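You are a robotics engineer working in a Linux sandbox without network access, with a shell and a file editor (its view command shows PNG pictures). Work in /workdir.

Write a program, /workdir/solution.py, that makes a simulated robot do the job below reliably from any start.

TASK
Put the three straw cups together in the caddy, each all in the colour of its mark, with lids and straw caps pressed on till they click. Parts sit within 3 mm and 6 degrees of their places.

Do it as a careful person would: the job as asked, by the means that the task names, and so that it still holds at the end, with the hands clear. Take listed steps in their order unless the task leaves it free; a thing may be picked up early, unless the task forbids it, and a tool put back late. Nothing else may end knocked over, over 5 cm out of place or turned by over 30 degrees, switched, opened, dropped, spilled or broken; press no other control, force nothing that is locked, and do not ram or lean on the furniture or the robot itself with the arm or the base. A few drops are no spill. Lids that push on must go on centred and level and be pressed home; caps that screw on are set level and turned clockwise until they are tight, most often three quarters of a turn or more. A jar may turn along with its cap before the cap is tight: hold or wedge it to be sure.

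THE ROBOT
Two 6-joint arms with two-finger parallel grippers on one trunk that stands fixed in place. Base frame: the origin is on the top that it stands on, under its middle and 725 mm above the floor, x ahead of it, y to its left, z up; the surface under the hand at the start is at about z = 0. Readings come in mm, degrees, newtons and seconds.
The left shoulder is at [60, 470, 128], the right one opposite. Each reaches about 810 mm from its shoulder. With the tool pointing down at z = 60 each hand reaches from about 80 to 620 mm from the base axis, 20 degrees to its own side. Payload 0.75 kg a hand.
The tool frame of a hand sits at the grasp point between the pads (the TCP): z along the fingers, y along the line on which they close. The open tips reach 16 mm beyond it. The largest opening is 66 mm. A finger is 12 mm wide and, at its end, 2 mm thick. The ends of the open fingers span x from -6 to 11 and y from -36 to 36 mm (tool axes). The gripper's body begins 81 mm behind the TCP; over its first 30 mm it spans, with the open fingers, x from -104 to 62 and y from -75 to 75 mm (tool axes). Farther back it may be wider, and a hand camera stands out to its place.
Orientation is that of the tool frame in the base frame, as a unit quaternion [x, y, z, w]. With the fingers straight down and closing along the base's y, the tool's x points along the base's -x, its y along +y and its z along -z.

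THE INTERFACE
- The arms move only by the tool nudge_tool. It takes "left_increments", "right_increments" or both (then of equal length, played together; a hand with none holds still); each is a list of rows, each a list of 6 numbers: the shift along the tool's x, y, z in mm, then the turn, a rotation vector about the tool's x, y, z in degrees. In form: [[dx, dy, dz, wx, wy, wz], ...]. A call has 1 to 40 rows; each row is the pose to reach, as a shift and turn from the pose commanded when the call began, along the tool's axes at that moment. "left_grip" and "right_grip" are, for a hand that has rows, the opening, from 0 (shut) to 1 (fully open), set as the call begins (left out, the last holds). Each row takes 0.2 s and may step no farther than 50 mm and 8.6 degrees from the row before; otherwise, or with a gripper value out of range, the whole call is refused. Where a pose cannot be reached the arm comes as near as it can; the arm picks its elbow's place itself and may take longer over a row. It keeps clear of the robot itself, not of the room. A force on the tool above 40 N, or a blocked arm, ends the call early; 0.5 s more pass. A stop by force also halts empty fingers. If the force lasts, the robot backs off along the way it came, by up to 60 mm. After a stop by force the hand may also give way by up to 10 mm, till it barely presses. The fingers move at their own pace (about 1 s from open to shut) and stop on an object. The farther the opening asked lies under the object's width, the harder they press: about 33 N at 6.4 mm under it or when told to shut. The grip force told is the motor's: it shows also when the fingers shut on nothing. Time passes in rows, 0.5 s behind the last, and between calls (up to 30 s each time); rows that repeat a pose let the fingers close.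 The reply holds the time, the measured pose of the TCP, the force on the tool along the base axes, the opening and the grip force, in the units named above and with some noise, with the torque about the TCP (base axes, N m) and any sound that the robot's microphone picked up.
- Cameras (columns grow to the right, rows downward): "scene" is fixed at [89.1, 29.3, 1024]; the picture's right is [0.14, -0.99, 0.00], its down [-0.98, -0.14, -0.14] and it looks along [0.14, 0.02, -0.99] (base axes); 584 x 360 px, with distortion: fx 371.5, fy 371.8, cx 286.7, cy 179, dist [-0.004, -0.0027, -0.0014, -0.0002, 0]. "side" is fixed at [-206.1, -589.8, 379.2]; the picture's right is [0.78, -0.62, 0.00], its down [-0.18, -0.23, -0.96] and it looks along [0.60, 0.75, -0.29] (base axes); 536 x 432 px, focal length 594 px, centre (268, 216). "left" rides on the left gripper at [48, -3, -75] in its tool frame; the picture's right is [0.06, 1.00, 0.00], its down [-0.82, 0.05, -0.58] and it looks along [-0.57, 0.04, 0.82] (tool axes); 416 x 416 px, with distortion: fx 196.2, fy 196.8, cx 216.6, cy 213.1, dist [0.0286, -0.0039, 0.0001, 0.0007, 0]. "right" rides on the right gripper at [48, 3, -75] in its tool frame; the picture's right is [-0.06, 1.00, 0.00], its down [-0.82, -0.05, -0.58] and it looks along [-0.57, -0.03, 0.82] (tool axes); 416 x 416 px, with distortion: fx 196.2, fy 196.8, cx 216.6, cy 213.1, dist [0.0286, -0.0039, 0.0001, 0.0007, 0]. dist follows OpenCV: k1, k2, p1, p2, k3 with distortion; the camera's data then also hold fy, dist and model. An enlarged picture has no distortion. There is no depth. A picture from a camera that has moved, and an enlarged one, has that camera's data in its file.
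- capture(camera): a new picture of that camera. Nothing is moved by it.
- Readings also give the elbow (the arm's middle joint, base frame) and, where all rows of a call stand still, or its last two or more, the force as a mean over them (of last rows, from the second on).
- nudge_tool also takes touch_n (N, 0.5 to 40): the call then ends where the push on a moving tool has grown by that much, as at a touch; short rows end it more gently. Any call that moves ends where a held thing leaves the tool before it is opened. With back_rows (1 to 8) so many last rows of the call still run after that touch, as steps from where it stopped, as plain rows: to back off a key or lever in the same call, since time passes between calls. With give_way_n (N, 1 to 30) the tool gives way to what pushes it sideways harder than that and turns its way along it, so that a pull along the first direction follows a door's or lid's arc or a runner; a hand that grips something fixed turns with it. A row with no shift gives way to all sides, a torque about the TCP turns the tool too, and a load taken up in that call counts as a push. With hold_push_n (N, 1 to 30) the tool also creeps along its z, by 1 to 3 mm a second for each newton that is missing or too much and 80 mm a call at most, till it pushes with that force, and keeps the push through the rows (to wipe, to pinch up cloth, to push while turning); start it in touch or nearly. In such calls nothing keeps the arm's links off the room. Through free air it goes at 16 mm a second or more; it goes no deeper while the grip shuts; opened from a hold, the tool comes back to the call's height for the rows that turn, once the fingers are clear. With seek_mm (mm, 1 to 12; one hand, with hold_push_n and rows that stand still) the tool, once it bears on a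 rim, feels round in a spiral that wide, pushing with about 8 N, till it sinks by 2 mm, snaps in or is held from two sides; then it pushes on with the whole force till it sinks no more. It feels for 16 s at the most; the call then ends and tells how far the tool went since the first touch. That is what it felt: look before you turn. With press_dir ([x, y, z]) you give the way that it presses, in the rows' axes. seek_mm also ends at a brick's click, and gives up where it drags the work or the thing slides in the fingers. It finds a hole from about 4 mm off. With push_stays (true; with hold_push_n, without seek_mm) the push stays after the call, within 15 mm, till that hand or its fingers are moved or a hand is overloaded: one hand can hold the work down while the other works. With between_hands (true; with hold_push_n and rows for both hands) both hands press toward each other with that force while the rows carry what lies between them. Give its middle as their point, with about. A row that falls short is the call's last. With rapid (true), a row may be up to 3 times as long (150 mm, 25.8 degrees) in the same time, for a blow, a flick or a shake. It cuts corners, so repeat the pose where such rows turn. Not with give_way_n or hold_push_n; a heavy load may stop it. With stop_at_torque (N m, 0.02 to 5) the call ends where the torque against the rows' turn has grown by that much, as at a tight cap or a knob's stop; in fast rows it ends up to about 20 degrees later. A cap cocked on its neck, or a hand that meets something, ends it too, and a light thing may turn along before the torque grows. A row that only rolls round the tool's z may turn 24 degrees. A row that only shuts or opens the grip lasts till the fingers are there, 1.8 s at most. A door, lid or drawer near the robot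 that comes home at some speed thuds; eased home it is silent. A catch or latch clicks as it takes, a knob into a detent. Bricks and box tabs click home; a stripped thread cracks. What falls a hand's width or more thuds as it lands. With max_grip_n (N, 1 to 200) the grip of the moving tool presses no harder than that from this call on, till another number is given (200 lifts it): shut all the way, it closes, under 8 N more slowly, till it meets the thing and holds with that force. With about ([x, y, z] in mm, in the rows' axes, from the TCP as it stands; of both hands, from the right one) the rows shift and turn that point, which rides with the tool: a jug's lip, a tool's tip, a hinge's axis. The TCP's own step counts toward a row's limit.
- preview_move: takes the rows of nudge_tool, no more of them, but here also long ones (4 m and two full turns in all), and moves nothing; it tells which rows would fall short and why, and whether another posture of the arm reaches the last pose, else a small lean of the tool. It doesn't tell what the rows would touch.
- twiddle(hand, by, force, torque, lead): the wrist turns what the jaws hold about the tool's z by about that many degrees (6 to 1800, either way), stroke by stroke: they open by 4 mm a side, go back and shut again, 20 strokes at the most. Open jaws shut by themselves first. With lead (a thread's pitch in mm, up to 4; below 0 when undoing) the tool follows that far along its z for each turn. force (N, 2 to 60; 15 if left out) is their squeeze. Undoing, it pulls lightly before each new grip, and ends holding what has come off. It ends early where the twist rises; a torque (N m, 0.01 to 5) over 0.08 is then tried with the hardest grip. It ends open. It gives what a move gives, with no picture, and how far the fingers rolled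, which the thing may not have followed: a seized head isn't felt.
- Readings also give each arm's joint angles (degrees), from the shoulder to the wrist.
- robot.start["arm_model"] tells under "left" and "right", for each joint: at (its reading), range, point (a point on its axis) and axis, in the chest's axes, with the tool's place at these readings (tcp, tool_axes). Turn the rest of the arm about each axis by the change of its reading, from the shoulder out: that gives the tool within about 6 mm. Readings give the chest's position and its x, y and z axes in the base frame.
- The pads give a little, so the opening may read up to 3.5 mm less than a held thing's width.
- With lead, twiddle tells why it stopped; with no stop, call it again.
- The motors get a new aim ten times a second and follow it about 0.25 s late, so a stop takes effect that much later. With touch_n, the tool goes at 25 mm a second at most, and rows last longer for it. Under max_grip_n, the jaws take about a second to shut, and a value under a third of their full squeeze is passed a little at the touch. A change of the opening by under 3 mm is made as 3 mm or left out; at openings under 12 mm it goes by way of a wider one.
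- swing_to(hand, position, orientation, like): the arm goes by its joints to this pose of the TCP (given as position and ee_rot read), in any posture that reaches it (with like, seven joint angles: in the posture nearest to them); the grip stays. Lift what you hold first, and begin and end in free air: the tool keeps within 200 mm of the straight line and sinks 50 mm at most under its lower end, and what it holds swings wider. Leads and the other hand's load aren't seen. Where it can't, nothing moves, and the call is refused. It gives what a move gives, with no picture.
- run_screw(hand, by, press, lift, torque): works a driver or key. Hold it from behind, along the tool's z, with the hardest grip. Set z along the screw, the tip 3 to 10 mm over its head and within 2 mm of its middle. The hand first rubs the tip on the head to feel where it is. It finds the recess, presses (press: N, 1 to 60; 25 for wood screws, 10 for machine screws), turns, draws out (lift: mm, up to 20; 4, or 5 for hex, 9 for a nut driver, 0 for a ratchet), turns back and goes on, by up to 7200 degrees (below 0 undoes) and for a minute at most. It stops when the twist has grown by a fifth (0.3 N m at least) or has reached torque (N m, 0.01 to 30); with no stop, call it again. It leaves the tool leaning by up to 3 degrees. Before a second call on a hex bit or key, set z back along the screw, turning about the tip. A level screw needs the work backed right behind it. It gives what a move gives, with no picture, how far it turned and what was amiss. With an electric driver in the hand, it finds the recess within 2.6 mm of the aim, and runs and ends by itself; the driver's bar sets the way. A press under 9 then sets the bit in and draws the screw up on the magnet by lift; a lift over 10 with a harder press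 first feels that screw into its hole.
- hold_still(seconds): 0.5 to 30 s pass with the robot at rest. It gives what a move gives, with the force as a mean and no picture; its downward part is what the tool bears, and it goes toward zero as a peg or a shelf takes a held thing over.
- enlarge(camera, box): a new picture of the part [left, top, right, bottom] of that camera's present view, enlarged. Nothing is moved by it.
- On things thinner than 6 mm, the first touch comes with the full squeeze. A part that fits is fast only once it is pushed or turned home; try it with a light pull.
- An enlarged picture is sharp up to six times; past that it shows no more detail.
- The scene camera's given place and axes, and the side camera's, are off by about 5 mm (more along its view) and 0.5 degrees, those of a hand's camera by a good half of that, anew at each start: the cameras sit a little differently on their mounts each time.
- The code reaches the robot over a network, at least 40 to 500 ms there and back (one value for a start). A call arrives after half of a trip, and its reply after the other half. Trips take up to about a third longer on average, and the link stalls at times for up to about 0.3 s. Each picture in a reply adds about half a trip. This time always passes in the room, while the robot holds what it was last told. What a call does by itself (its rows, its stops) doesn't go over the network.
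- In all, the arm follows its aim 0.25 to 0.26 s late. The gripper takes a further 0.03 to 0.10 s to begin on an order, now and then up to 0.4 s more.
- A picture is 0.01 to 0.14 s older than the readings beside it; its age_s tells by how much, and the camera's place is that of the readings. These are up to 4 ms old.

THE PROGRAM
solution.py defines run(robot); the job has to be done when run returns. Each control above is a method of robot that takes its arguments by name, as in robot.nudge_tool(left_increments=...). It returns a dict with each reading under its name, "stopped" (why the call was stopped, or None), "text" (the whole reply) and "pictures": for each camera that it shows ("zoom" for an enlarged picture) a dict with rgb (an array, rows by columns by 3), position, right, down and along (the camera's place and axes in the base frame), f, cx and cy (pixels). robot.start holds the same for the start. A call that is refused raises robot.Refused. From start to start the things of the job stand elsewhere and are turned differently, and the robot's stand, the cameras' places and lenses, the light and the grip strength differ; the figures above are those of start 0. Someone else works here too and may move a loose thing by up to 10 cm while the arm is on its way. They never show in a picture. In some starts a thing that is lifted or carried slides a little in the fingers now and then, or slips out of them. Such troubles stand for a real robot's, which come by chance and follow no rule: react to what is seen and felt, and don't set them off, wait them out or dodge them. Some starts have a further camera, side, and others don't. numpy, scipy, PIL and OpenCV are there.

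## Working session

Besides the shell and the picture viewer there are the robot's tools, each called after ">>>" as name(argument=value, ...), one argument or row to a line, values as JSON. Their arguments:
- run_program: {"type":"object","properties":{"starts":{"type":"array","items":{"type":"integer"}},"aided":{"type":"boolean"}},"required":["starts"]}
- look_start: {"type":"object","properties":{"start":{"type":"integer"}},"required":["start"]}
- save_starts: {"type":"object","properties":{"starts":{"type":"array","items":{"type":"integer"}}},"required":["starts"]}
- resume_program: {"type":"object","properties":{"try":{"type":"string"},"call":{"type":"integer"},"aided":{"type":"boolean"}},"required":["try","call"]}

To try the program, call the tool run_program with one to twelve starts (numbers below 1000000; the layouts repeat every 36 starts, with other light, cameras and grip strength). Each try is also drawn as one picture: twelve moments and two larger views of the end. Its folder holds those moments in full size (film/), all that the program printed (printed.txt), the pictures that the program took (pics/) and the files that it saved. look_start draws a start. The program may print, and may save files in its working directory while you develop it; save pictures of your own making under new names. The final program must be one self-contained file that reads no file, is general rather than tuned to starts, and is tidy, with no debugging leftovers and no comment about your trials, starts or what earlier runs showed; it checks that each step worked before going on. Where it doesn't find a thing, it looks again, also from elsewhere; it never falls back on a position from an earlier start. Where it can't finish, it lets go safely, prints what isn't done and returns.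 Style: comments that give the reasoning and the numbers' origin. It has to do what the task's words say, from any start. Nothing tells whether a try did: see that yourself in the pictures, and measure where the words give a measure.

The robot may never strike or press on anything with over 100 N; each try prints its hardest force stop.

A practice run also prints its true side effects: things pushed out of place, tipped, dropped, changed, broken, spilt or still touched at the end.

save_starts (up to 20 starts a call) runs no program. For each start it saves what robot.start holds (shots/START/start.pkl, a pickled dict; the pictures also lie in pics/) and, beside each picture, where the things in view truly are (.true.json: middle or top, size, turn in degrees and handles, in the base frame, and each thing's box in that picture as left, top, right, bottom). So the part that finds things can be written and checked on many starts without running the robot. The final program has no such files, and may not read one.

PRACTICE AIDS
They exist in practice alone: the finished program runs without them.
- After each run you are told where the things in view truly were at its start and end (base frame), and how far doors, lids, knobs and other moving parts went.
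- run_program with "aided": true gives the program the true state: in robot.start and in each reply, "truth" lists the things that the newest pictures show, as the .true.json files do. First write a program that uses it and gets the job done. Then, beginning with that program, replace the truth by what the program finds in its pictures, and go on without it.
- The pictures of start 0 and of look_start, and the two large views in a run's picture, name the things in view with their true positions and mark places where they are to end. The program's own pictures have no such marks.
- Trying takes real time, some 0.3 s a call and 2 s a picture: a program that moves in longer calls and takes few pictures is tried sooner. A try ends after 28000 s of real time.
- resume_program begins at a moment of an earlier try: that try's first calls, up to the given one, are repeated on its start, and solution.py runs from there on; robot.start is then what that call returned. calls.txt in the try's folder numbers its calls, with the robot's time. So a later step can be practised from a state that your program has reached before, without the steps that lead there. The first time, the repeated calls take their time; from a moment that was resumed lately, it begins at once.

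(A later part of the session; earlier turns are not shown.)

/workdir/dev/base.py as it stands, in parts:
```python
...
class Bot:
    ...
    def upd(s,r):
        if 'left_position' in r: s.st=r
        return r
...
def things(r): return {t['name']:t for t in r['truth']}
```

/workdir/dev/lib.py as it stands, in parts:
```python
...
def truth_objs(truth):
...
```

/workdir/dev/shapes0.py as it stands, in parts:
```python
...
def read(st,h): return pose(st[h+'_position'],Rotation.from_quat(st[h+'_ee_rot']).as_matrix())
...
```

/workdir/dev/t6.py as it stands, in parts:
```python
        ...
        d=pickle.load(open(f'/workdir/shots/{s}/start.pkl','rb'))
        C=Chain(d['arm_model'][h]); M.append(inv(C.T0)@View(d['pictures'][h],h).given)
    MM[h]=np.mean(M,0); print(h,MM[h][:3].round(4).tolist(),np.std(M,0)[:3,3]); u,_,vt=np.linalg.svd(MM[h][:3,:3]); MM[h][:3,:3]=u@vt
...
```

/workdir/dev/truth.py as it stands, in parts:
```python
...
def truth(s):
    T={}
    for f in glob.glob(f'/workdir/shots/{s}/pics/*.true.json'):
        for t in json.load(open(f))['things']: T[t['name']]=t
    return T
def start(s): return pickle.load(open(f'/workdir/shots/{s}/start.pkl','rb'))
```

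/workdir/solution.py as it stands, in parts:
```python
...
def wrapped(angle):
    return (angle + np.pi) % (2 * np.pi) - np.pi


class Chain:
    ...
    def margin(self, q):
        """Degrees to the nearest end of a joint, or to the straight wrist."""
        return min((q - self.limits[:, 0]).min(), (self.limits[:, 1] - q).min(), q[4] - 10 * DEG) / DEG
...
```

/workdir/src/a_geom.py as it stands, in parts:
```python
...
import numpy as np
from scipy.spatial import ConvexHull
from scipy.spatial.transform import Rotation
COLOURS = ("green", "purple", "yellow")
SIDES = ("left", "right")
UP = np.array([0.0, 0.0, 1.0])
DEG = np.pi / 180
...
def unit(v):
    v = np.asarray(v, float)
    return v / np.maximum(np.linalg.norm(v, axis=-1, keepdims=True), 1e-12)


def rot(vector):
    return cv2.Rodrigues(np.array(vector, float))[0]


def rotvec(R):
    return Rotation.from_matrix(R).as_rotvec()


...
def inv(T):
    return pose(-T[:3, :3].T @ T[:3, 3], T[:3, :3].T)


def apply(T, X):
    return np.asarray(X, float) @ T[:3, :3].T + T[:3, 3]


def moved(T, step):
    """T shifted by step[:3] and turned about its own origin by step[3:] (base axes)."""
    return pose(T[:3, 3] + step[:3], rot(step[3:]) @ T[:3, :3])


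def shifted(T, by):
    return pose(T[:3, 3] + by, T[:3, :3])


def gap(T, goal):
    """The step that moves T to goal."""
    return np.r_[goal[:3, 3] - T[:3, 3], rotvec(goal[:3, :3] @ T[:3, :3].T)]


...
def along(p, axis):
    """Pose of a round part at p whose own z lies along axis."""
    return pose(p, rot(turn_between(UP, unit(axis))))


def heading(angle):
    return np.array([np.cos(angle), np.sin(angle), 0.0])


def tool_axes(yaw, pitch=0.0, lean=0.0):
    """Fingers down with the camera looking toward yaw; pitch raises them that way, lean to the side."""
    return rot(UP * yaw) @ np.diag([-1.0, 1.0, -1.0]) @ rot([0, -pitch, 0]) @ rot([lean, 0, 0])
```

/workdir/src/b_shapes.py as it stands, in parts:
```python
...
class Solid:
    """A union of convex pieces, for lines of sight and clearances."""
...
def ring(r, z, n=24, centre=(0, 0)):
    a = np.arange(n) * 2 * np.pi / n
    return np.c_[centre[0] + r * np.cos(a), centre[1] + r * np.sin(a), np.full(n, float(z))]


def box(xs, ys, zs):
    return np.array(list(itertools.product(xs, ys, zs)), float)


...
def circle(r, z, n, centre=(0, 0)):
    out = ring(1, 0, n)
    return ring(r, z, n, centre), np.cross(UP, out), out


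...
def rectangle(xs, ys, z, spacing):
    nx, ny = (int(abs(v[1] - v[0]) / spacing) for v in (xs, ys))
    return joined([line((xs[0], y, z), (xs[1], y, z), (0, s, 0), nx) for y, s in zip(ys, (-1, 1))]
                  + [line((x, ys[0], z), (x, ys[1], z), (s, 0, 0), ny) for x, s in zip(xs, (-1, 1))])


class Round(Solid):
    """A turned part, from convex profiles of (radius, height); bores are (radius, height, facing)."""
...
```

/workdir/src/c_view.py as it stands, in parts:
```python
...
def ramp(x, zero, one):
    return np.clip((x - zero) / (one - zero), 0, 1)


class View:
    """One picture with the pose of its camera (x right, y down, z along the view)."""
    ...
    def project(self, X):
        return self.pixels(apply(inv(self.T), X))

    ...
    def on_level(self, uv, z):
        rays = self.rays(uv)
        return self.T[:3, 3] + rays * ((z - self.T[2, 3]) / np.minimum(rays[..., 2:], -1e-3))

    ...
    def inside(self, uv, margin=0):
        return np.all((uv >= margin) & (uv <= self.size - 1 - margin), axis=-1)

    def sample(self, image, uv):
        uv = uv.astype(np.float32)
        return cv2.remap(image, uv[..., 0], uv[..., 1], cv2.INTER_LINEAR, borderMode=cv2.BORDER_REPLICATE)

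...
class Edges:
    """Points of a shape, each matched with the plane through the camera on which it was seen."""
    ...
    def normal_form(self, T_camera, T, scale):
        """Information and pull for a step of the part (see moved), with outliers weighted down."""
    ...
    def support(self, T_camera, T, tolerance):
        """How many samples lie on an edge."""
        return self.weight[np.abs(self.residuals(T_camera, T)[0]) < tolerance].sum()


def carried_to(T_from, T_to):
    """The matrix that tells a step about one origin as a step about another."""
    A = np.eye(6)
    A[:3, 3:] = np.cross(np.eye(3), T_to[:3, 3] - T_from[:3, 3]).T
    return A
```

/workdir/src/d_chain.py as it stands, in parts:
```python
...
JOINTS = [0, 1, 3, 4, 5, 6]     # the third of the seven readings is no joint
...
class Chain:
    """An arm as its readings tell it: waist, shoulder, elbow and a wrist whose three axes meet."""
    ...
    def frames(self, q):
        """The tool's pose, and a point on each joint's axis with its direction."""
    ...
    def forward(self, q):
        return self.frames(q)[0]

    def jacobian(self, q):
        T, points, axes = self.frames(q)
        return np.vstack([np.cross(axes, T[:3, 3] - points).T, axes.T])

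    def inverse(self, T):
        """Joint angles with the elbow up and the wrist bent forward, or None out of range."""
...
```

>>> run_program(
  starts=[0],
)

```text
start 0: the program ran to its end; ended at 378 s after 212 calls; force stops 0; side effects: none; picture: runs/006_start0/film.png
truly, at the start (base frame, mm): cup caddy middle [319.0, 89.0, 16.0], turned -95.0 degrees; green beaker middle [351.0, 284.0, 44.0], turned 139.0 degrees; green straw middle [420.0, -155.0, 75.0], turned -15.0 degrees; purple beaker middle [451.0, 132.0, 44.0], turned 69.0 degrees; purple straw middle [324.0, -129.0, 75.0], turned -15.0 degrees; yellow beaker middle [420.0, 403.0, 44.0], turned 90.0 degrees; yellow straw middle [372.0, -142.0, 75.0], turned -15.0 degrees; green beaker lid middle [133.0, 11.0, 11.0], turned 157.0 degrees; green straw cap middle [217.0, -53.0, 9.0], turned 46.0 degrees; purple beaker lid middle [220.0, -176.0, 11.0], turned 3.0 degrees; purple straw cap middle [179.0, 116.0, 9.0], turned 159.0 degrees; yellow beaker lid middle [250.0, 280.0, 11.0], turned 95.0 degrees; yellow straw cap middle [408.0, 4.0, 9.0], turned 172.0 degrees; straw holder middle [372.0, -142.0, 16.0], turned -15.0 degrees; syrup tub middle [370.0, -295.0, 22.0], turned -90.0 degrees; sugared toast stick middle [305.0, -295.0, 18.0], turned -95.0 degrees
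truly, at the end (base frame, mm): cup caddy middle [319.0, 89.0, 16.0], turned -95.0 degrees; green beaker middle [351.0, 284.0, 44.0], turned 139.0 degrees; green straw middle [420.0, -155.0, 75.0], turned -15.0 degrees; purple beaker middle [451.0, 132.0, 44.0], turned 69.0 degrees; purple straw middle [324.0, -129.0, 75.0], turned -15.0 degrees; yellow beaker middle [420.0, 403.0, 44.0], turned 90.0 degrees; yellow straw middle [372.0, -142.0, 75.0], turned -15.0 degrees; green beaker lid middle [133.0, 11.0, 11.0], turned 157.0 degrees; green straw cap middle [217.0, -53.0, 9.0], turned 46.0 degrees; purple beaker lid middle [220.0, -176.0, 11.0], turned 3.0 degrees; purple straw cap middle [179.0, 116.0, 9.0], turned 159.0 degrees; yellow beaker lid middle [250.0, 280.0, 11.0], turned 95.0 degrees; yellow straw cap middle [408.0, 4.0, 9.0], turned 172.0 degrees; red pizza box front wall middle [320.0, -476.0, 2.0], turned to -0.0 degrees (shut 90.0, open 0.0); red pizza box middle [320.0, -583.0, 2.0], turned -180.0 degrees; red pizza box wall top middle [320.0, -447.0, 2.0], turned to -0.0 degrees (shut 90.0, open 0.0)
truly, parts that move: red pizza box front wall turns from 90 (shut) to 0 (open) degrees: -0 at the start, -0 to -0 on the way, -0 at the end; red pizza box wall top turns from 90 (shut) to 0 (open) degrees: -0 at the start, -0 to -0 on the way, -0 at the end
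```

```bash
cd /workdir; cat > dev/t7.py <<'E'
exec(open('/workdir/dev/lib.py').read())
am,log=pickle.load(open(sys.argv[1],'rb'))
CH={h:Chain(am[h],np.array([0,0,128.])) for h in SIDES}
def qmeas(h,r):
    C=CH[h]; q=np.array(r[h+'_joint angles'])[JOINTS]*DEG; T=read(r,h)
    A=np.vstack([np.eye(6)/(.03*DEG),C.jacobian(q)/np.array([.05]*3+[.04*DEG]*3)[:,None]])
    b=np.r_[np.zeros(6),gap(C.forward(q),T)/np.array([.05]*3+[.04*DEG]*3)]
    return q+np.linalg.lstsq(A,b,rcond=None)[0]
prev=None
for i,(h,tag,q,r,r2) in enumerate(log):
    if h!='left': continue
    qm=qmeas(h,r);qm2=qmeas(h,r2); J=CH[h].jacobian(qm2); J[:3]/=1000
    tau=J.T@np.r_[r2[h+'_wrist_force'],r2[h+'_moment']]
    if tag!='tri' or i<30 or i%3==0: print(tag,(q/DEG).round(0) if tag!='tri' else '',(q-qm2)/DEG,'creep',np.linalg.norm(np.array(r[h+'_position'])-r2[h+'_position']).round(1),'tau',tau, np.sign(q-prev).astype(int) if tag=='rand' else '')
    prev=q
E
python3 dev/t7.py runs/006_start0/log.pkl
```

```text
park [-12. -18.  89.   0. 109. -12.] [ 0.89 -1.02  0.16 -0.68  0.19  0.58] creep 0.0 tau [ 0.04 -0.41 -3.89 -0.03 -2.49  0.07] 
go [ 60.  27.  54.   0. 100.  60.] [ 0.13  0.13  0.4  -0.13 -0.9   0.21] creep 0.8 tau [ 0.04  2.    5.36  0.08  4.22 -0.08] 
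tri  [-0.    0.25  0.49  0.27 -0.31  0.25] creep 0.0 tau [-0.38  1.36  3.78 -0.06  2.62 -0.05] 
tri  [ 0.05  0.34  0.32  0.32 -0.16 -0.17] creep 0.0 tau [-0.23  0.7   2.69 -0.21  1.98 -0.01] 
tri  [-0.09  0.34  0.48  0.57 -0.21 -0.15] creep 0.0 tau [-0.74 -2.26 -2.8  -0.45 -1.19  0.  ] 
tri  [ 0.02  0.39  0.59  0.46 -0.15 -0.06] creep 0.0 tau [-0.7  -0.61  0.85 -0.35  0.96 -0.01] 
tri  [ 0.11  0.39  0.71  0.34 -0.09  0.08] creep 0.0 tau [-0.95 -1.99 -1.82 -0.46 -0.67  0.01] 
tri  [ 0.02  0.4   0.46  0.32 -0.07  0.03] creep 0.0 tau [-0.18 -0.1   1.5  -0.19  1.27 -0.05] 
tri  [0.07 0.41 0.58 0.24 0.1  0.16] creep 0.0 tau [-0.35 -1.55 -1.18 -0.23 -0.43 -0.01] 
tri  [0.08 0.3  0.47 0.41 0.05 0.3 ] creep 0.0 tau [-0.3  -0.51  1.11 -0.24  1.11 -0.  ] 
tri  [-0.07  0.14  0.06  0.16  0.07  0.05] creep 0.5 tau [ 0.27 -0.7  -0.67  0.24 -0.08 -0.02] 
tri  [-0.2  -0.04  0.01 -0.08 -0.35 -0.2 ] creep 0.5 tau [ 0.04  1.79  4.8   0.04  3.28 -0.  ] 
tri  [-0.26 -0.22  0.1  -0.04 -0.52 -0.23] creep 0.5 tau [0.07 2.45 4.75 0.07 3.03 0.02] 
tri  [-0.21 -0.39  0.06  0.01 -0.43 -0.3 ] creep 0.5 tau [0.08 1.2  2.64 0.1  1.99 0.03] 
tri  [-0.08 -0.51  0.   -0.11 -0.39 -0.31] creep 0.9 tau [ 0.37  1.06  1.4   0.24  0.93 -0.02] 
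tri  [-0.21 -0.67  0.13  0.24 -0.61 -0.5 ] creep 0.6 tau [0.67 2.53 4.13 0.36 2.66 0.01] 
tri  [-0.12 -0.83  0.2   0.01 -0.61 -0.04] creep 0.8 tau [0.18 3.11 4.09 0.12 2.18 0.02] 
tri  [-0.26 -0.92  0.07  0.23 -0.45 -0.31] creep 0.6 tau [ 0.59  1.58  1.55  0.32  0.77 -0.  ] 
tri  [-0.2  -1.04 -0.04 -0.04 -0.64 -0.46] creep 0.6 tau [0.2  1.59 1.69 0.14 0.91 0.05] 
tri  [-0.15 -1.11 -0.16 -0.08 -0.22 -0.39] creep 0.5 tau [-0.12  0.88 -0.56  0.01 -0.84  0.02] 
tri  [-0.22 -1.21 -0.34  0.04  0.02 -0.15] creep 1.2 tau [ 0.36  1.05 -1.78  0.23 -2.19 -0.01] 
tri  [-0.29 -1.29 -0.2   0.08 -0.25 -0.29] creep 0.9 tau [0.18 3.04 2.9  0.24 0.82 0.03] 
tri  [-0.15 -1.11  0.01  0.22 -0.03 -0.05] creep 0.0 tau [ 0.25  1.23  0.36  0.01 -0.61  0.04] 
tri  [ 0.01 -0.96  0.2   0.42 -0.05  0.2 ] creep 0.0 tau [-0.22  0.89 -0.31 -0.15 -1.08 -0.03] 
tri  [ 0.04 -0.81  0.31  0.23  0.08  0.26] creep 0.0 tau [-0.35 -1.24 -4.26 -0.25 -3.43 -0.02] 
tri  [ 0.12 -0.66  0.18  0.28  0.01 -0.08] creep 0.0 tau [-0.5   1.25  1.46 -0.31  0.42 -0.01] 
tri  [ 0.1  -0.51  0.4   0.33  0.09 -0.03] creep 0.0 tau [ 0.06 -0.4  -1.3  -0.09 -1.27 -0.07] 
tri  [-0.04 -0.36  0.58  0.53 -0.17 -0.08] creep 0.0 tau [ 0.01 -0.42 -0.59 -0.11 -0.52 -0.01] 
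go [ 75.  21.  94. -87.  72. 112.] [ 0.02 -1.67  0.45 -0.25 -0.44  0.07] creep 0.4 tau [ 2.61  3.4  -1.36 -0.49 -2.77  0.02] 
tri  [ 0.18 -1.47  0.31  0.11 -0.2  -0.08] creep 0.0 tau [ 3.11  2.66 -2.26 -1.08 -2.93 -0.01] 
tri  [ 0.14 -0.97  0.3   0.09  0.14  0.26] creep 0.0 tau [ 1.89  1.43 -1.28 -0.77 -2.11 -0.08] 
tri  [ 0.14 -0.5   0.43  0.13 -0.01  0.19] creep 0.0 tau [ 1.29  0.21 -1.26 -0.78 -1.41 -0.07] 
tri  [-0.14 -0.59 -0.2  -0.2  -0.16 -0.13] creep 0.2 tau [ 0.88  0.87 -0.3   0.02 -0.48  0.03] 
tri  [-0.23 -0.93 -0.44 -0.06 -0.35 -0.08] creep 0.8 tau [0.13 1.5  1.21 0.82 0.15 0.03] 
tri  [-0.15 -1.21 -0.5  -0.08 -0.33 -0.23] creep 1.0 tau [ 0.38  2.8   1.55  1.   -0.36  0.01] 
tri  [-0.34 -1.47 -0.28 -0.43 -0.68  0.09] creep 1.0 tau [-0.12  2.87  2.2   1.32  0.02  0.05] 
tri  [-0.02 -1.18  0.1   0.18 -0.04  0.06] creep 0.0 tau [ 1.5   2.27 -0.79 -0.44 -2.04 -0.05] 
tri  [ 0.1  -0.67  0.28 -0.02  0.17 -0.08] creep 0.0 tau [ 2.14  1.49 -1.68 -0.93 -2.36 -0.07] 
rand [ 63.  10.  87. -10.  51.  19.] [-0.18 -1.41 -0.59  0.29 -0.22 -0.36] creep 1.5 tau [ 0.45  3.48  1.95  0.2   0.39 -0.01] [-1 -1 -1  1 -1 -1]
rand [ 61.   3.  88. -35.  74.  71.] [-0.32 -1.29  0.17 -0.2  -0.23  0.04] creep 1.1 tau [ 1.05  0.96 -2.11 -0.11 -2.33 -0.03] [-1 -1  1 -1  1  1]
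rand [ 60. -24. 112. -11.  79.  41.] [-0.4  -0.49  0.2   0.29  0.35 -0.59] creep 0.9 tau [ 0.74  0.03 -3.66 -0.01 -2.73  0.05] [-1 -1  1  1  1 -1]
rand [ 58. -23. 107. -25.  89.  75.] [-0.32  0.33 -0.88 -0.24  0.5   0.1 ] creep 0.9 tau [-0.1   1.31  2.67  0.69  0.37 -0.03] [-1  1 -1 -1  1  1]
rand [ 65.  23.  64. -21.  92.  86.] [-0.07  0.69 -0.69  0.38  0.28 -0.16] creep 0.6 tau [-1.93  1.86  5.27  0.11  3.49  0.01] [ 1  1 -1  1  1  1]
rand [ 68.  15.  62. -14. 107. 108.] [-0.09 -1.35 -0.56  0.38  0.27  0.13] creep 1.4 tau [-0.46  2.36  0.99 -0.11 -0.89 -0.01] [ 1 -1 -1  1  1  1]
rand [ 65.  20.  60. -12.  89.  48.] [-0.35  0.6  -0.41  0.46 -0.45 -0.64] creep 0.5 tau [-0.4   1.66  5.07  0.3   3.98  0.03] [-1  1 -1  1 -1 -1]
rand [ 61.  18.  68. -12.  63.  22.] [-0.25 -1.54  0.49  0.38 -0.69 -0.24] creep 1.2 tau [ 1.4  -0.92 -5.3  -0.03 -3.79 -0.02] [-1 -1  1  1 -1 -1]
rand [ 60.  35.  30.  -4. 102.  14.] [-0.28  0.66 -0.74  0.36  0.31 -0.22] creep 0.1 tau [-0.64  3.64  5.92 -0.16  5.17  0.06] [-1  1 -1  1  1 -1]
rand [67. 10. 70. -1. 98. 40.] [-0.22 -1.4   0.36  0.53 -0.27 -0.07] creep 1.1 tau [-0.16 -0.65 -4.92 -0.21 -3.49 -0.05] [ 1 -1  1  1 -1  1]
rand [ 70.  34.  45. -12.  99.  76.] [-0.08  0.42 -0.42  0.26  0.05  0.1 ] creep 0.5 tau [-0.95  2.33  5.65  0.23  4.61 -0.04] [ 1  1 -1 -1  1  1]
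park [-12. -18.  89.   0. 109. -12.] [ 1.3  -1.    0.26 -1.05  0.16  0.87] creep 0.0 tau [ 0.14 -0.19 -4.1   0.08 -2.79  0.09] 
```

```bash
cd /workdir; cat > dev/t8.py <<'E'
src=open('/workdir/dev/t7.py').read(); exec(src[:src.index('prev=None')])
st=pickle.load(open('/workdir/shots/0/start.pkl','rb'))
for h in SIDES:
  C=CH[h]
  for hyp in (0,1):
    mine=read(st,h); real=mine.copy(); last=st; out=[]; prev=C.inverse(mine)
    for (hh,tag,q,r,r2) in log:
        if hh!=h: continue
        T=C.forward(q); D=inv(mine)@T; mine=T
        R=read(last,h)[:3,:3] if hyp else real[:3,:3]
        real=moved(real,np.r_[R@D[:3,3],R@rotvec(D[:3,:3])]); last=r2
        qc=C.inverse(real); 
        if tag!='tri': out.append(np.r_[(qc-qmeas(h,r2))/DEG,np.sign(q-prev)])
        prev=q
    out=np.array(out); print(h,hyp,out[0,:6],out[-1,:6])
    for j in range(6):
        a=out[out[:,6+j]>0,j];b=out[out[:,6+j]<0,j]; print('    J',j+1,'+ %.2f(%.2f) - %.2f(%.2f)'%(a.mean(),a.std(),b.mean(),b.std()))
E
python3 dev/t8.py runs/006_start0/log.pkl
```

```text
left 0 [ 0.89 -1.01  0.16 -0.67  0.2   0.58] [ 1.3  -1.    0.26 -1.04  0.16  0.88]
    J 1 + -0.04(0.10) - 0.02(0.59)
    J 2 + 0.47(0.20) - -1.24(0.34)
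    J 3 + 0.31(0.13) - -0.48(0.37)
    J 4 + 0.09(0.48) - -0.15(0.21)
    J 5 + 0.23(0.20) - -0.48(0.23)
    J 6 + 0.06(0.11) - -0.08(0.54)Traceback (most recent call last):
  File "/workdir/dev/t8.py", line 13, in <module>
    if tag!='tri': out.append(np.r_[(qc-qmeas(h,r2))/DEG,np.sign(q-prev)])
                                     ~~^~~~~~~~~~~~
TypeError: unsupported operand type(s) for -: 'NoneType' and 'float'
```

```bash
cd /workdir; cat > dev/t8.py <<'E'
src=open('/workdir/dev/t7.py').read(); exec(src[:src.index('prev=None')])
from scipy.optimize import least_squares
st=pickle.load(open('/workdir/shots/0/start.pkl','rb'))
def grav(C,q):
    T,P,A=C.frames(q)
    ms=[(0.8,(P[1]+P[2])/2,1),(0.75,P[2]*.4+P[4]*.6,2),(0.9,P[4]+T[:3,2]*80,4)]
    return np.array([sum(np.dot(A[j],np.cross(c-P[j],-UP*9.81*m))/1000 for m,c,l in ms if l>=j) for j in range(6)])
for h in SIDES:
    C=CH[h]; Lg=[x for x in log if x[0]==h]; QM=np.array([qmeas(h,x[4]) for x in Lg]); G=np.array([grav(C,q) for q in QM]); m0=read(st,h)
    def res(p,pr=False):
        real0=moved(m0,np.r_[p[:3],p[3:6]*DEG]); qp=C.inverse(m0); out=[]
        for x,qm,g in zip(Lg,QM,G):
            qc=C.inverse(real0@inv(m0)@C.forward(x[2]))
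            f=(p[6:12]+p[12:18]*np.abs(g))*DEG; c=qc+p[18:24]*g*DEG
            qp=np.clip(qp,c-f,c+f); out.append((qp-qm)/DEG); qp=qm
        out=np.array(out)
        return out if pr else np.r_[out.ravel(),p*0.02]
    r=least_squares(res,np.r_[np.zeros(6),.1,.4,.3,.1,.2,.1,np.zeros(12)],loss='soft_l1',f_scale=.2,max_nfev=30)
    print(h,r.x.reshape(-1,6),'rms',res(r.x,True).std(0),'grav',np.abs(G).mean(0)); o=res(r.x,True)
    print(o[[0,1,28,-3,-2,-1]]); print('tri rms',o[2:28].std(0),o[29:55].std(0), np.diff(o[2:28],axis=0).std(0))
E
python3 dev/t8.py runs/006_start0/log.pkl
```

```text
left [[-0.52  0.74  6.58 -0.73 -0.59  0.04]
 [ 0.14  0.72 -0.78  0.17  0.26  0.14]
 [-0.    0.04  0.31  0.15  0.07  0.  ]
 [ 0.    0.18  0.05  0.57  0.26  0.  ]] rms [0.07 0.09 0.18 0.12 0.18 0.15] grav [0.   7.11 3.86 0.28 0.14 0.  ]
[[-0.24 -0.03  0.02  0.06 -0.1  -0.21]
 [ 0.05 -0.31  0.78 -0.16 -0.53  0.16]
 [-0.05 -0.09  0.1   0.01  0.05 -0.06]
 [-0.17 -0.04 -0.02  0.07  0.02 -0.03]
 [-0.09  0.13 -0.12  0.15  0.01  0.05]
 [ 0.18 -0.02  0.12 -0.32 -0.14  0.09]]
tri rms [0.06 0.05 0.15 0.11 0.17 0.14] [0.05 0.03 0.08 0.14 0.13 0.16] [0.08 0.05 0.17 0.16 0.21 0.18]
right [[-0.33 -0.53  7.95  0.97 -0.66 -0.07]
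 [ 0.13  0.57  0.52  0.13  0.16  0.15]
 [ 0.    0.07 -0.06  0.07  0.14 -0.  ]
 [ 0.    0.18  0.06  0.53  0.15  0.  ]] rms [0.08 0.08 0.16 0.11 0.18 0.14] grav [0.   6.9  3.86 0.26 0.15 0.  ]
[[-0.4  -0.19  0.25  0.05 -0.17 -0.36]
 [ 0.03  0.09 -0.17 -0.12  0.01  0.05]
 [-0.1  -0.04  0.03  0.12  0.01 -0.12]
 [-0.06  0.06 -0.22 -0.11  0.07 -0.04]
 [ 0.21 -0.1   0.2  -0.25 -0.18  0.07]
 [ 0.11  0.07 -0.42 -0.16  0.4   0.34]]
tri rms [0.06 0.08 0.18 0.08 0.19 0.13] [0.04 0.03 0.1  0.12 0.12 0.12] [0.09 0.08 0.23 0.14 0.25 0.18]
```

```bash
cd /workdir; cat > dev/t9.py <<'E'
exec(open('/workdir/dev/lib.py').read())
sys.path.insert(0,'/workdir/dev'); from truth import truth
def need(h,p,z):
    s=np.array([60,470 if h=='left' else -470]); d=np.linalg.norm(p[:2]-s)
    for a in range(0,91,5):
        if np.hypot(d-200*np.sin(a*DEG),z+200*np.cos(a*DEG)-128)<590: return a
    return 99
for s in range(36):
    O=truth_objs(truth(s).values()); K=O['cup caddy'][1]; out=f'{s:2d} '
    for kind,z0,z1 in(('beaker',135,135),('beaker lid',50,135),('straw',190,275),('straw cap',30,180)):
        out+=' | '
        for i,c in enumerate(COLOURS):
            w=apply(K,[(i-1)*82,6,0]); p=O[c+' '+kind][1][:3,3]
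            if kind=='straw cap':
                out+=''.join(h[0] if need(h,p,z0)<=0 else (h[0].upper() if need(h,p,z0)<=20 else '-') for h in SIDES)+'/'+''.join(h[0] if np.linalg.norm(w[:2]-[60,470*(1 if h=='left' else -1)])<680 else '-' for h in SIDES)+' '
            else:
                b=min((max(need(h,p,z0),need(h,w,z1)),h[0]) for h in SIDES); out+=f'{b[1]}{b[0]:<3d}'
    print(out,' wells(straw):',[min((need(h,apply(K,[(i-1)*82,6,0]),275),h[0]) for h in SIDES) for i in range(3)])
E
python3 dev/t9.py | tr -d "'"
```

```text
 0  | l0  l0  l0   | l0  r20 l0   | l55 l35 r20  | lr/l- lR/lr LR/lr   wells(straw): [(0, l), (0, l), (15, l)]
 1  | l5  r0  r40  | l5  r5  r0   | r20 r5  r0   | -r/lr -r/lr Lr/-r   wells(straw): [(20, r), (5, r), (0, r)]
 2  | l10 l25 r0   | r10 r0  l45  | r25 r10 r0   | Lr/lr -r/lr Lr/-r   wells(straw): [(25, r), (10, r), (0, r)]
 3  | l0  l15 l30  | l0  l15 r0   | r30 r15 r0   | -r/lr Lr/lr -r/lr   wells(straw): [(15, l), (15, r), (0, r)]
 4  | l0  l0  l0   | l0  l0  r10  | l55 l45 r25  | lR/l- -r/lr lr/lr   wells(straw): [(5, l), (10, l), (20, l)]
 5  | l0  l0  l0   | l0  l0  l0   | l40 l20 l30  | l-/l- lr/l- LR/lr   wells(straw): [(0, l), (0, l), (15, l)]
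 6  | l15 l0  l0   | r5  l0  l0   | r25 l35 l35  | -r/lr lR/lr lr/l-   wells(straw): [(25, r), (20, l), (5, l)]
 7  | l0  l5  l25  | l0  l5  l25  | r40 r25 r5   | -r/lr lr/lr LR/lr   wells(straw): [(5, l), (25, l), (5, r)]
 8  | l0  l0  l15  | l0  l0  r0   | r50 r30 r15  | -r/lr -R/lr -r/lr   wells(straw): [(0, l), (15, l), (15, r)]
 9  | l0  l0  l10  | l0  l0  l10  | r70 r45 r30  | lr/l- -r/lr Lr/lr   wells(straw): [(0, l), (15, l), (30, l)]
10  | l0  l0  l10  | l0  l0  l10  | l40 l35 r30  | lr/l- lr/lr l-/lr   wells(straw): [(0, l), (10, l), (30, l)]
11  | l10 l0  l0   | l0  l0  l0   | l55 l40 r25  | Lr/l- lR/lr l-/lr   wells(straw): [(0, l), (0, l), (20, l)]
12  | r25 l15 l0   | l30 r0  l0   | r0  r20 r40  | lr/lr lr/lr lr/lr   wells(straw): [(0, r), (20, r), (20, l)]
13  | l0  l20 r25  | r0  r0  r5   | r15 r0  r0   | -r/lr -r/lr -r/-r   wells(straw): [(15, r), (0, r), (0, r)]
14  | l15 l30 r0   | l15 r0  r35  | r35 r20 r0   | -r/lr Lr/lr -r/-r   wells(straw): [(30, l), (20, r), (0, r)]
15  | l0  l0  l0   | l0  l5  l0   | l60 l45 r35  | lR/l- lr/lr lr/lr   wells(straw): [(0, l), (0, l), (10, l)]
16  | l0  l0  l5   | l0  r15 l5   | r50 r35 r15  | -r/lr -r/lr Lr/lr   wells(straw): [(0, l), (5, l), (15, r)]
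17  | l0  l15 l30  | l0  l15 r0   | r40 r20 r5   | Lr/lr -r/lr -r/lr   wells(straw): [(20, l), (20, r), (5, r)]
18  | l0  l5  l25  | l0  r5  r0   | r40 r25 r10  | -r/lr -r/lr Lr/lr   wells(straw): [(5, l), (25, l), (10, r)]
19  | l0  l0  l0   | l0  l5  l0   | l50 r35 r15  | l-/lr -r/lr Lr/lr   wells(straw): [(0, l), (5, l), (15, r)]
20  | l0  l0  l0   | l0  l0  l0   | l30 l25 l25  | -r/lr lR/l- lr/l-   wells(straw): [(20, l), (5, l), (0, l)]
21  | l0  l0  l0   | l0  l0  l0   | l50 l35 r20  | Lr/lr lr/lr l-/lr   wells(straw): [(0, l), (0, l), (20, l)]
22  | l5  r0  l50  | r0  r0  r0   | r15 r0  r0   | -r/lr -r/lr -r/-r   wells(straw): [(15, r), (0, r), (0, r)]
23  | l10 l0  l0   | r0  l0  l0   | r5  r25 l40  | l-/lr lr/lr l-/lr   wells(straw): [(5, r), (10, l), (0, l)]
24  | l0  l0  l5   | l0  l0  l5   | l50 r40 r20  | lr/l- Lr/lr -r/lr   wells(straw): [(0, l), (10, l), (20, r)]
25  | l0  l5  l25  | l10 l5  r0   | r40 r25 r5   | -r/lr Lr/lr -r/lr   wells(straw): [(10, l), (25, l), (5, r)]
26  | l0  l5  l30  | l0  r0  l30  | r35 r20 r5   | -r/lr -r/lr -r/lr   wells(straw): [(5, l), (20, r), (5, r)]
27  | l0  l0  l0   | l0  l0  l0   | l45 l30 r30  | -r/l- LR/lr lr/lr   wells(straw): [(0, l), (0, l), (15, l)]
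28  | l0  l0  l15  | l0  r10 r10  | l45 r30 r15  | LR/lr lr/lr -r/lr   wells(straw): [(0, l), (15, l), (15, r)]
29  | l0  l5  l25  | l0  r0  r0   | r35 r15 r0   | -r/lr -r/lr lr/lr   wells(straw): [(5, l), (15, r), (0, r)]
30  | l10 l30 r40  | r0  r0  r0   | r20 r5  r0   | -r/lr -r/lr -r/-r   wells(straw): [(20, r), (5, r), (0, r)]
31  | l10 r10 r20  | r0  r0  r15  | r20 r0  r0   | -r/lr lr/lr -r/-r   wells(straw): [(20, r), (0, r), (0, r)]
32  | l0  l15 l35  | r5  r0  l35  | r25 r10 r0   | -r/lr lr/lr -r/lr   wells(straw): [(15, l), (10, r), (0, r)]
33  | l5  l25 r30  | l5  r0  r0   | r25 r5  r0   | LR/lr -r/lr -r/-r   wells(straw): [(25, l), (5, r), (0, r)]
34  | l35 r15 r10  | r10 r0  r0   | r10 r0  r0   | -r/lr -r/lr -r/lr   wells(straw): [(10, r), (0, r), (0, r)]
35  | l5  l25 r35  | l5  r0  r0   | r30 r15 r5   | -r/lr lr/lr lr/-r   wells(straw): [(25, l), (15, r), (5, r)]
```

```bash
cd /workdir; cat > src/b2_things.py <<'E'


# Sizes of the parts, measured in enlarged pictures. A round part's z leads from its foot to its top.
BEAKER = Round([[(25.5, 0), (26.1, 2), (29.25, 87.5)]])
LID = Round([[(22.3, 0), (27.3, 7), (27.3, 9)], [(29.75, 9), (29.75, 11.3), (29, 12)], [(9, 12), (9, 21)]],
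            [(4.45, 18.6, 1)])
STRAW = Round([[(4.1, 0), (4.1, 140)], [(4.2, 125), (7, 128), (7, 130)]], [(2.8, 140, 1)])
CAP = Round([[(8.5, 0), (8.5, 15), (5.6, 20)]], [(4.3, 1.6, -1)])
SHAPES = {"beaker": BEAKER, "lid": LID, "straw": STRAW, "cap": CAP}
HOLDER = Solid([box((-75, 75), (-25, 25), (0, 32))])
STRAW_IN_HOLDER = 5.0           # height of its foot
WELL_PITCH, WELL_Y, WELL_FLOOR, CADDY_TOP, MARK_Y = 82.0, 6.0, 8.0, 32.0, -39.7


class Caddy(Solid):
    """The white block: three wells along its x, each with a coloured mark at the -y edge."""

    def __init__(self, marks):
        super().__init__([box((-125, 125), (-49, 49), (0, CADDY_TOP))])
        self.marks = marks

    def edges(self, eye, colour):
        X, tangent, outward = rectangle((-125.2, 125.2), (-49.2, 49.2), CADDY_TOP, 6)
        plain = (X[:, 1] > -49) | (np.abs((X[:, 0] + WELL_PITCH / 2) % WELL_PITCH - WELL_PITCH / 2) > 23)
        found = [("white", False, (X[plain], tangent[plain], outward[plain]))]
        for x, mark in zip((-WELL_PITCH, 0, WELL_PITCH), self.marks):
            X, tangent, outward = rectangle((x - 19.9, x + 19.9), (-49, -30.4), CADDY_TOP, 4)
            inner = X[:, 1] > -48
            found.append((mark, False, (X[inner], tangent[inner], outward[inner])))
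            found.append(("grey", False, circle(27.3, CADDY_TOP - 2, 30, (x, WELL_Y))))
        return found


# The leaflets are A3 sheets that lean back on a prop; the origin is the middle of the front foot.
LEAFLET = Solid([np.vstack([box((0, 193), (-210, 210), (0,)), box((134,), (-210, 210), (265,))])])
MAST = Solid([np.vstack([ring(50, 0), ring(50, 50), ring(35, 100)]), np.vstack([ring(28, 100), ring(28, 700)])])
PLINTH = Solid([np.vstack([ring(110, 0), ring(110, 20), ring(70, 80), ring(55, 160)])])

# The hand in tool axes, from the given spans and from pictures of it. A finger's y starts at its pad.
FINGERS = {s: Solid([np.vstack([box((-6.5, 6.5), (0, 2.5 * s), (16,)), box((-25, 34), (0, 31 * s), (-40, -55)),
                                box((-20, 20), (0, 31 * s), (-78,))])]) for s in (1, -1)}
PALM = Solid([box((-27, 27), (-76, 76), (-108, -75)), box((27, 63), (-12, 12), (-95, -64)),
              box((-32, 32), (-32, 32), (-228, -108)), box((-114, -32), (-26, 26), (-150, -97))])
LINK = Solid([np.vstack([ring(45, -20, 8), ring(45, 300, 8)])])
E
cat > src/e_arm.py <<'E'


# ---------------------------------------------------------------- arms

# Measured by sweeping the joints: they yield by SOFT (rad per N m) and stick within +-PLAY of their aim.
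SOFT = np.array([0.1, 0.18, 0.055, 0.55, 0.2, 0.5]) * DEG
PLAY = np.array([0.13, 0.60, 0.36, 0.15, 0.21, 0.13]) * DEG
PLAY_PER_LOAD = np.array([0, 0.05, 0, 0, 0, 0]) * DEG
# What the readings may be off by: joint zeros, the seat of the arm, the seat of its camera.
ARM_DOUBT = np.r_[np.array([2, 1.5, 1.5, 4, 2, 2]) * DEG, [2.5] * 3, [0.6 * DEG] * 3, [3.5] * 3, [0.4 * DEG] * 3]
FULL_OPENING = 66.0


class Trouble(Exception):
    """A step did not work; the message says what was seen or felt."""


class Arm:
    """Moves one hand to true poses, allowing for calibration, sag and sticking joints."""

    def __init__(self, station, side):
        self.station, self.side = station, side
        start = station.robot.start
        self.chain = Chain(start["arm_model"][side], np.round(start["chest position"]))
        self.shoulder = self.chain.points[1]
        self.errors = np.zeros(18)
        self.slack = np.zeros(6)        # aim minus place of each joint, apart from the sag
        self.held, self.in_hand = None, None
        self.read(start)

    def read(self, reply):
        """Joint angles come rounded to 0.1 degrees; the tool's place refines them."""
        q = np.array(reply[self.side + "_joint angles"])[JOINTS] * DEG
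        T = pose(reply[self.side + "_position"], Rotation.from_quat(reply[self.side + "_ee_rot"]).as_matrix())
        noise = np.array([0.05] * 3 + [0.05 * DEG] * 3)
        A = np.vstack([np.eye(6) / (0.035 * DEG), self.chain.jacobian(q) / noise[:, None]])
        self.q = q + np.linalg.lstsq(A, np.r_[np.zeros(6), gap(self.chain.forward(q), T) / noise], rcond=None)[0]
        self.width = reply[self.side + "_gripper_width"]
        self.force = np.array(reply.get(self.side + "_mean force", reply[self.side + "_wrist_force"]))

    def seat(self):
        turn = rot(self.errors[9:12])
        return pose(self.errors[6:9] + self.shoulder - turn @ self.shoulder, turn)

    def pose_at(self, q):
        return self.seat() @ self.chain.forward(q + self.errors[:6])

    @property
    def pose(self):
        return self.pose_at(self.q)

    def solve(self, T, margin=2):
        q = self.chain.inverse(inv(self.seat()) @ T)
        if q is None or self.chain.margin(q - self.errors[:6]) < margin:
            return None
        return q - self.errors[:6]

    def camera(self, view):
        """True pose of this hand's camera in a view, and how it changes with each of the errors."""
        T, points, axes = self.chain.frames(view.q + self.errors[:6])
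        T = (self.seat() @ T @ inv(self.chain.forward(view.q)) @ view.given
             @ pose(self.errors[12:15], rot(self.errors[15:])))
        A = np.zeros((6, 18))
        A[:3, :6], A[3:, :6] = np.cross(axes, T[:3, 3] - points).T, axes.T
        A[:, 6:12] = carried_to(pose(self.shoulder), T)
        A[:3, 12:15] = A[3:, 15:] = T[:3, :3]
        return T, A

    def bodies(self, q=None, width=None):
        """Fingers, palm, forearm and upper arm, each with its pose."""
        T, points, _ = self.chain.frames((self.q if q is None else q) + self.errors[:6])
        T, points = self.seat() @ T, apply(self.seat(), points)
        half = (self.width if width is None else width) / 2
        return ([(FINGERS[s], T @ pose([0, s * half, 0])) for s in (1, -1)] + [(PALM, T)]
                + [(LINK, along(points[a], points[b] - points[a])) for a, b in ((2, 4), (1, 2))])

    def sag_and_play(self, q):
        T, points, axes = self.chain.frames(q)
        load = np.zeros(6)
        for kg, at, last in ((0.8, (points[1] + points[2]) / 2, 2), (0.75, 0.4 * points[2] + 0.6 * points[4], 3),
                             (0.9, points[4] + 80 * T[:3, 2], 5)):
            load[:last] += (axes * np.cross(at - points, UP)).sum(1)[:last] * kg * 9.81e-3
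        return SOFT * load, PLAY + PLAY_PER_LOAD * np.abs(load)

    def send(self, aims, touching=False, **options):
        """Plays joint aims as rows. In contact the aim may run ahead of a joint by more than its play."""
        for first in range(0, len(aims), 40):
            part = aims[first:first + 40] if first else aims[:40]
            back = inv(self.chain.forward(self.q + self.sag_and_play(self.q)[0] + self.slack)) if not first else back
            steps = [back @ self.chain.forward(aim) for aim in part]
            rows = [np.r_[D[:3, 3], rotvec(D[:3, :3]) / DEG].tolist() for D in steps]
            reply = self.station.call("nudge_tool", **{self.side + "_increments": rows}, **options)
            back = inv(self.chain.forward(part[-1]))
            if reply["stopped"]:
                break
        sag, play = self.sag_and_play(self.q)
        self.slack = part[-1] - self.q - sag
        if reply["stopped"]:
            self.slack = np.zeros(6)
        elif not touching:
            self.slack = np.clip(self.slack, -play, play)
        return reply

    def follow(self, path, speed=45.0, rest=1, touching=False, **options):
        """Goes through joint places; speed is mm a row. Each joint's aim leads it by its play."""
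        aims, here, slack = [], self.q, self.slack
        aim = here + self.sag_and_play(here)[0] + slack
        for q in path:
            sag, play = self.sag_and_play(q)
            slack = np.where(np.abs(q - here) > 0.015 * DEG, np.sign(q - here) * play, np.clip(slack, -play, play))
            here = q
            goal = q + sag + slack
            step = np.abs(self.chain.jacobian(q) @ (goal - aim))
            n = int(max(np.linalg.norm(step[:3]) / speed, np.linalg.norm(step[3:]) / (8 * DEG))) + 1
            aims += [aim + (goal - aim) * (k + 1) / n for k in range(n)]
            aim = goal
        reply = self.send(aims + [aim] * rest, touching, **options)
        if reply["stopped"]:
            raise Trouble(f"the {self.side} arm was stopped: {reply['stopped']}")
        return reply

    def straight(self, start, goal, spacing):
        """Joint places along a straight line between two poses, or None if it leaves the reach."""
        step = gap(start, goal)
        n = int(max(np.linalg.norm(step[:3]) / spacing, np.linalg.norm(step[3:]) / (5 * DEG))) + 1
        path = [self.solve(moved(start, step * (k + 1) / n), 0.5) for k in range(n)]
        if any(q is None for q in path) or np.abs(np.diff(path + path[-1:], axis=0)).max() > 40 * DEG:
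            return None
        return path

    def glide(self, goal, spacing=12.0, **options):
        path = self.straight(self.pose, goal, spacing)
        if path is None:
            raise Trouble(f"the {self.side} arm cannot reach along a line")
        return self.follow(path, **options)

    def miss(self, goal, point):
        """How far a point of the tool, and the tool's axes, are from where goal has them."""
        return gap(self.pose @ pose(point), goal @ pose(point))

    def correct(self, goal, point=(0, 0, 0), **options):
        """One small step to goal. Shoulder and elbow have much play, so a slight lean is preferred
        to turning them back."""
        J = carried_to(self.pose, self.pose @ pose(point)) @ self.chain.jacobian(self.q)
        weights = 1 / np.array([0.15] * 3 + [0.5 * DEG] * 3)
        miss = self.miss(goal, point) * weights
        best = None
        for still in ((), (1,), (2,), (1, 2)):
            used = np.array([j not in still for j in range(6)])
            A = J * weights[:, None] * used
            step = np.linalg.solve(A.T @ A + np.eye(6) / (3 * DEG) ** 2, A.T @ miss)
            cost = np.sum((A @ step - miss) ** 2) + (step * self.slack < 0) @ [0, 3.0, 1.0, 0, 0, 0]
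            if best is None or cost < best[0]:
                best = cost, step
        return self.follow([self.q + best[1]], rest=2, **options)

    def settle(self, goal, within=0.6, point=(0, 0, 0), tries=6):
        for _ in range(tries):
            miss = self.miss(goal, point)
            if np.linalg.norm(miss[:3]) < within and np.linalg.norm(miss[3:]) < 1.5 * DEG:
                break
            self.correct(goal, point)
        return np.linalg.norm(self.miss(goal, point)[:3])

    def grip(self, width, force=200, rows=1):
        aim = self.q + self.sag_and_play(self.q)[0] + self.slack
        return self.send([aim] * rows, True, **{self.side + "_grip": float(np.clip(width / FULL_OPENING, 0, 1))},
                         max_grip_n=force)
E
cat > src/f_world.py <<'E'


# ---------------------------------------------------------------- what stands where

def information(shift, turn, R=np.eye(3)):
    """Inverse covariance of a step from spreads in mm and degrees along the axes R."""
    A = np.kron(np.eye(2), R)
    return A @ np.diag(1 / np.r_[shift, np.array(turn) * DEG] ** 2) @ A.T


# What is left of a camera's error in one picture once all is calibrated.
VIEW_NOISE = {"scene": information([0.1] * 3, [0.01] * 3), "left": information([0.4] * 3, [0.1] * 3)}
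VIEW_NOISE["right"] = VIEW_NOISE["left"]
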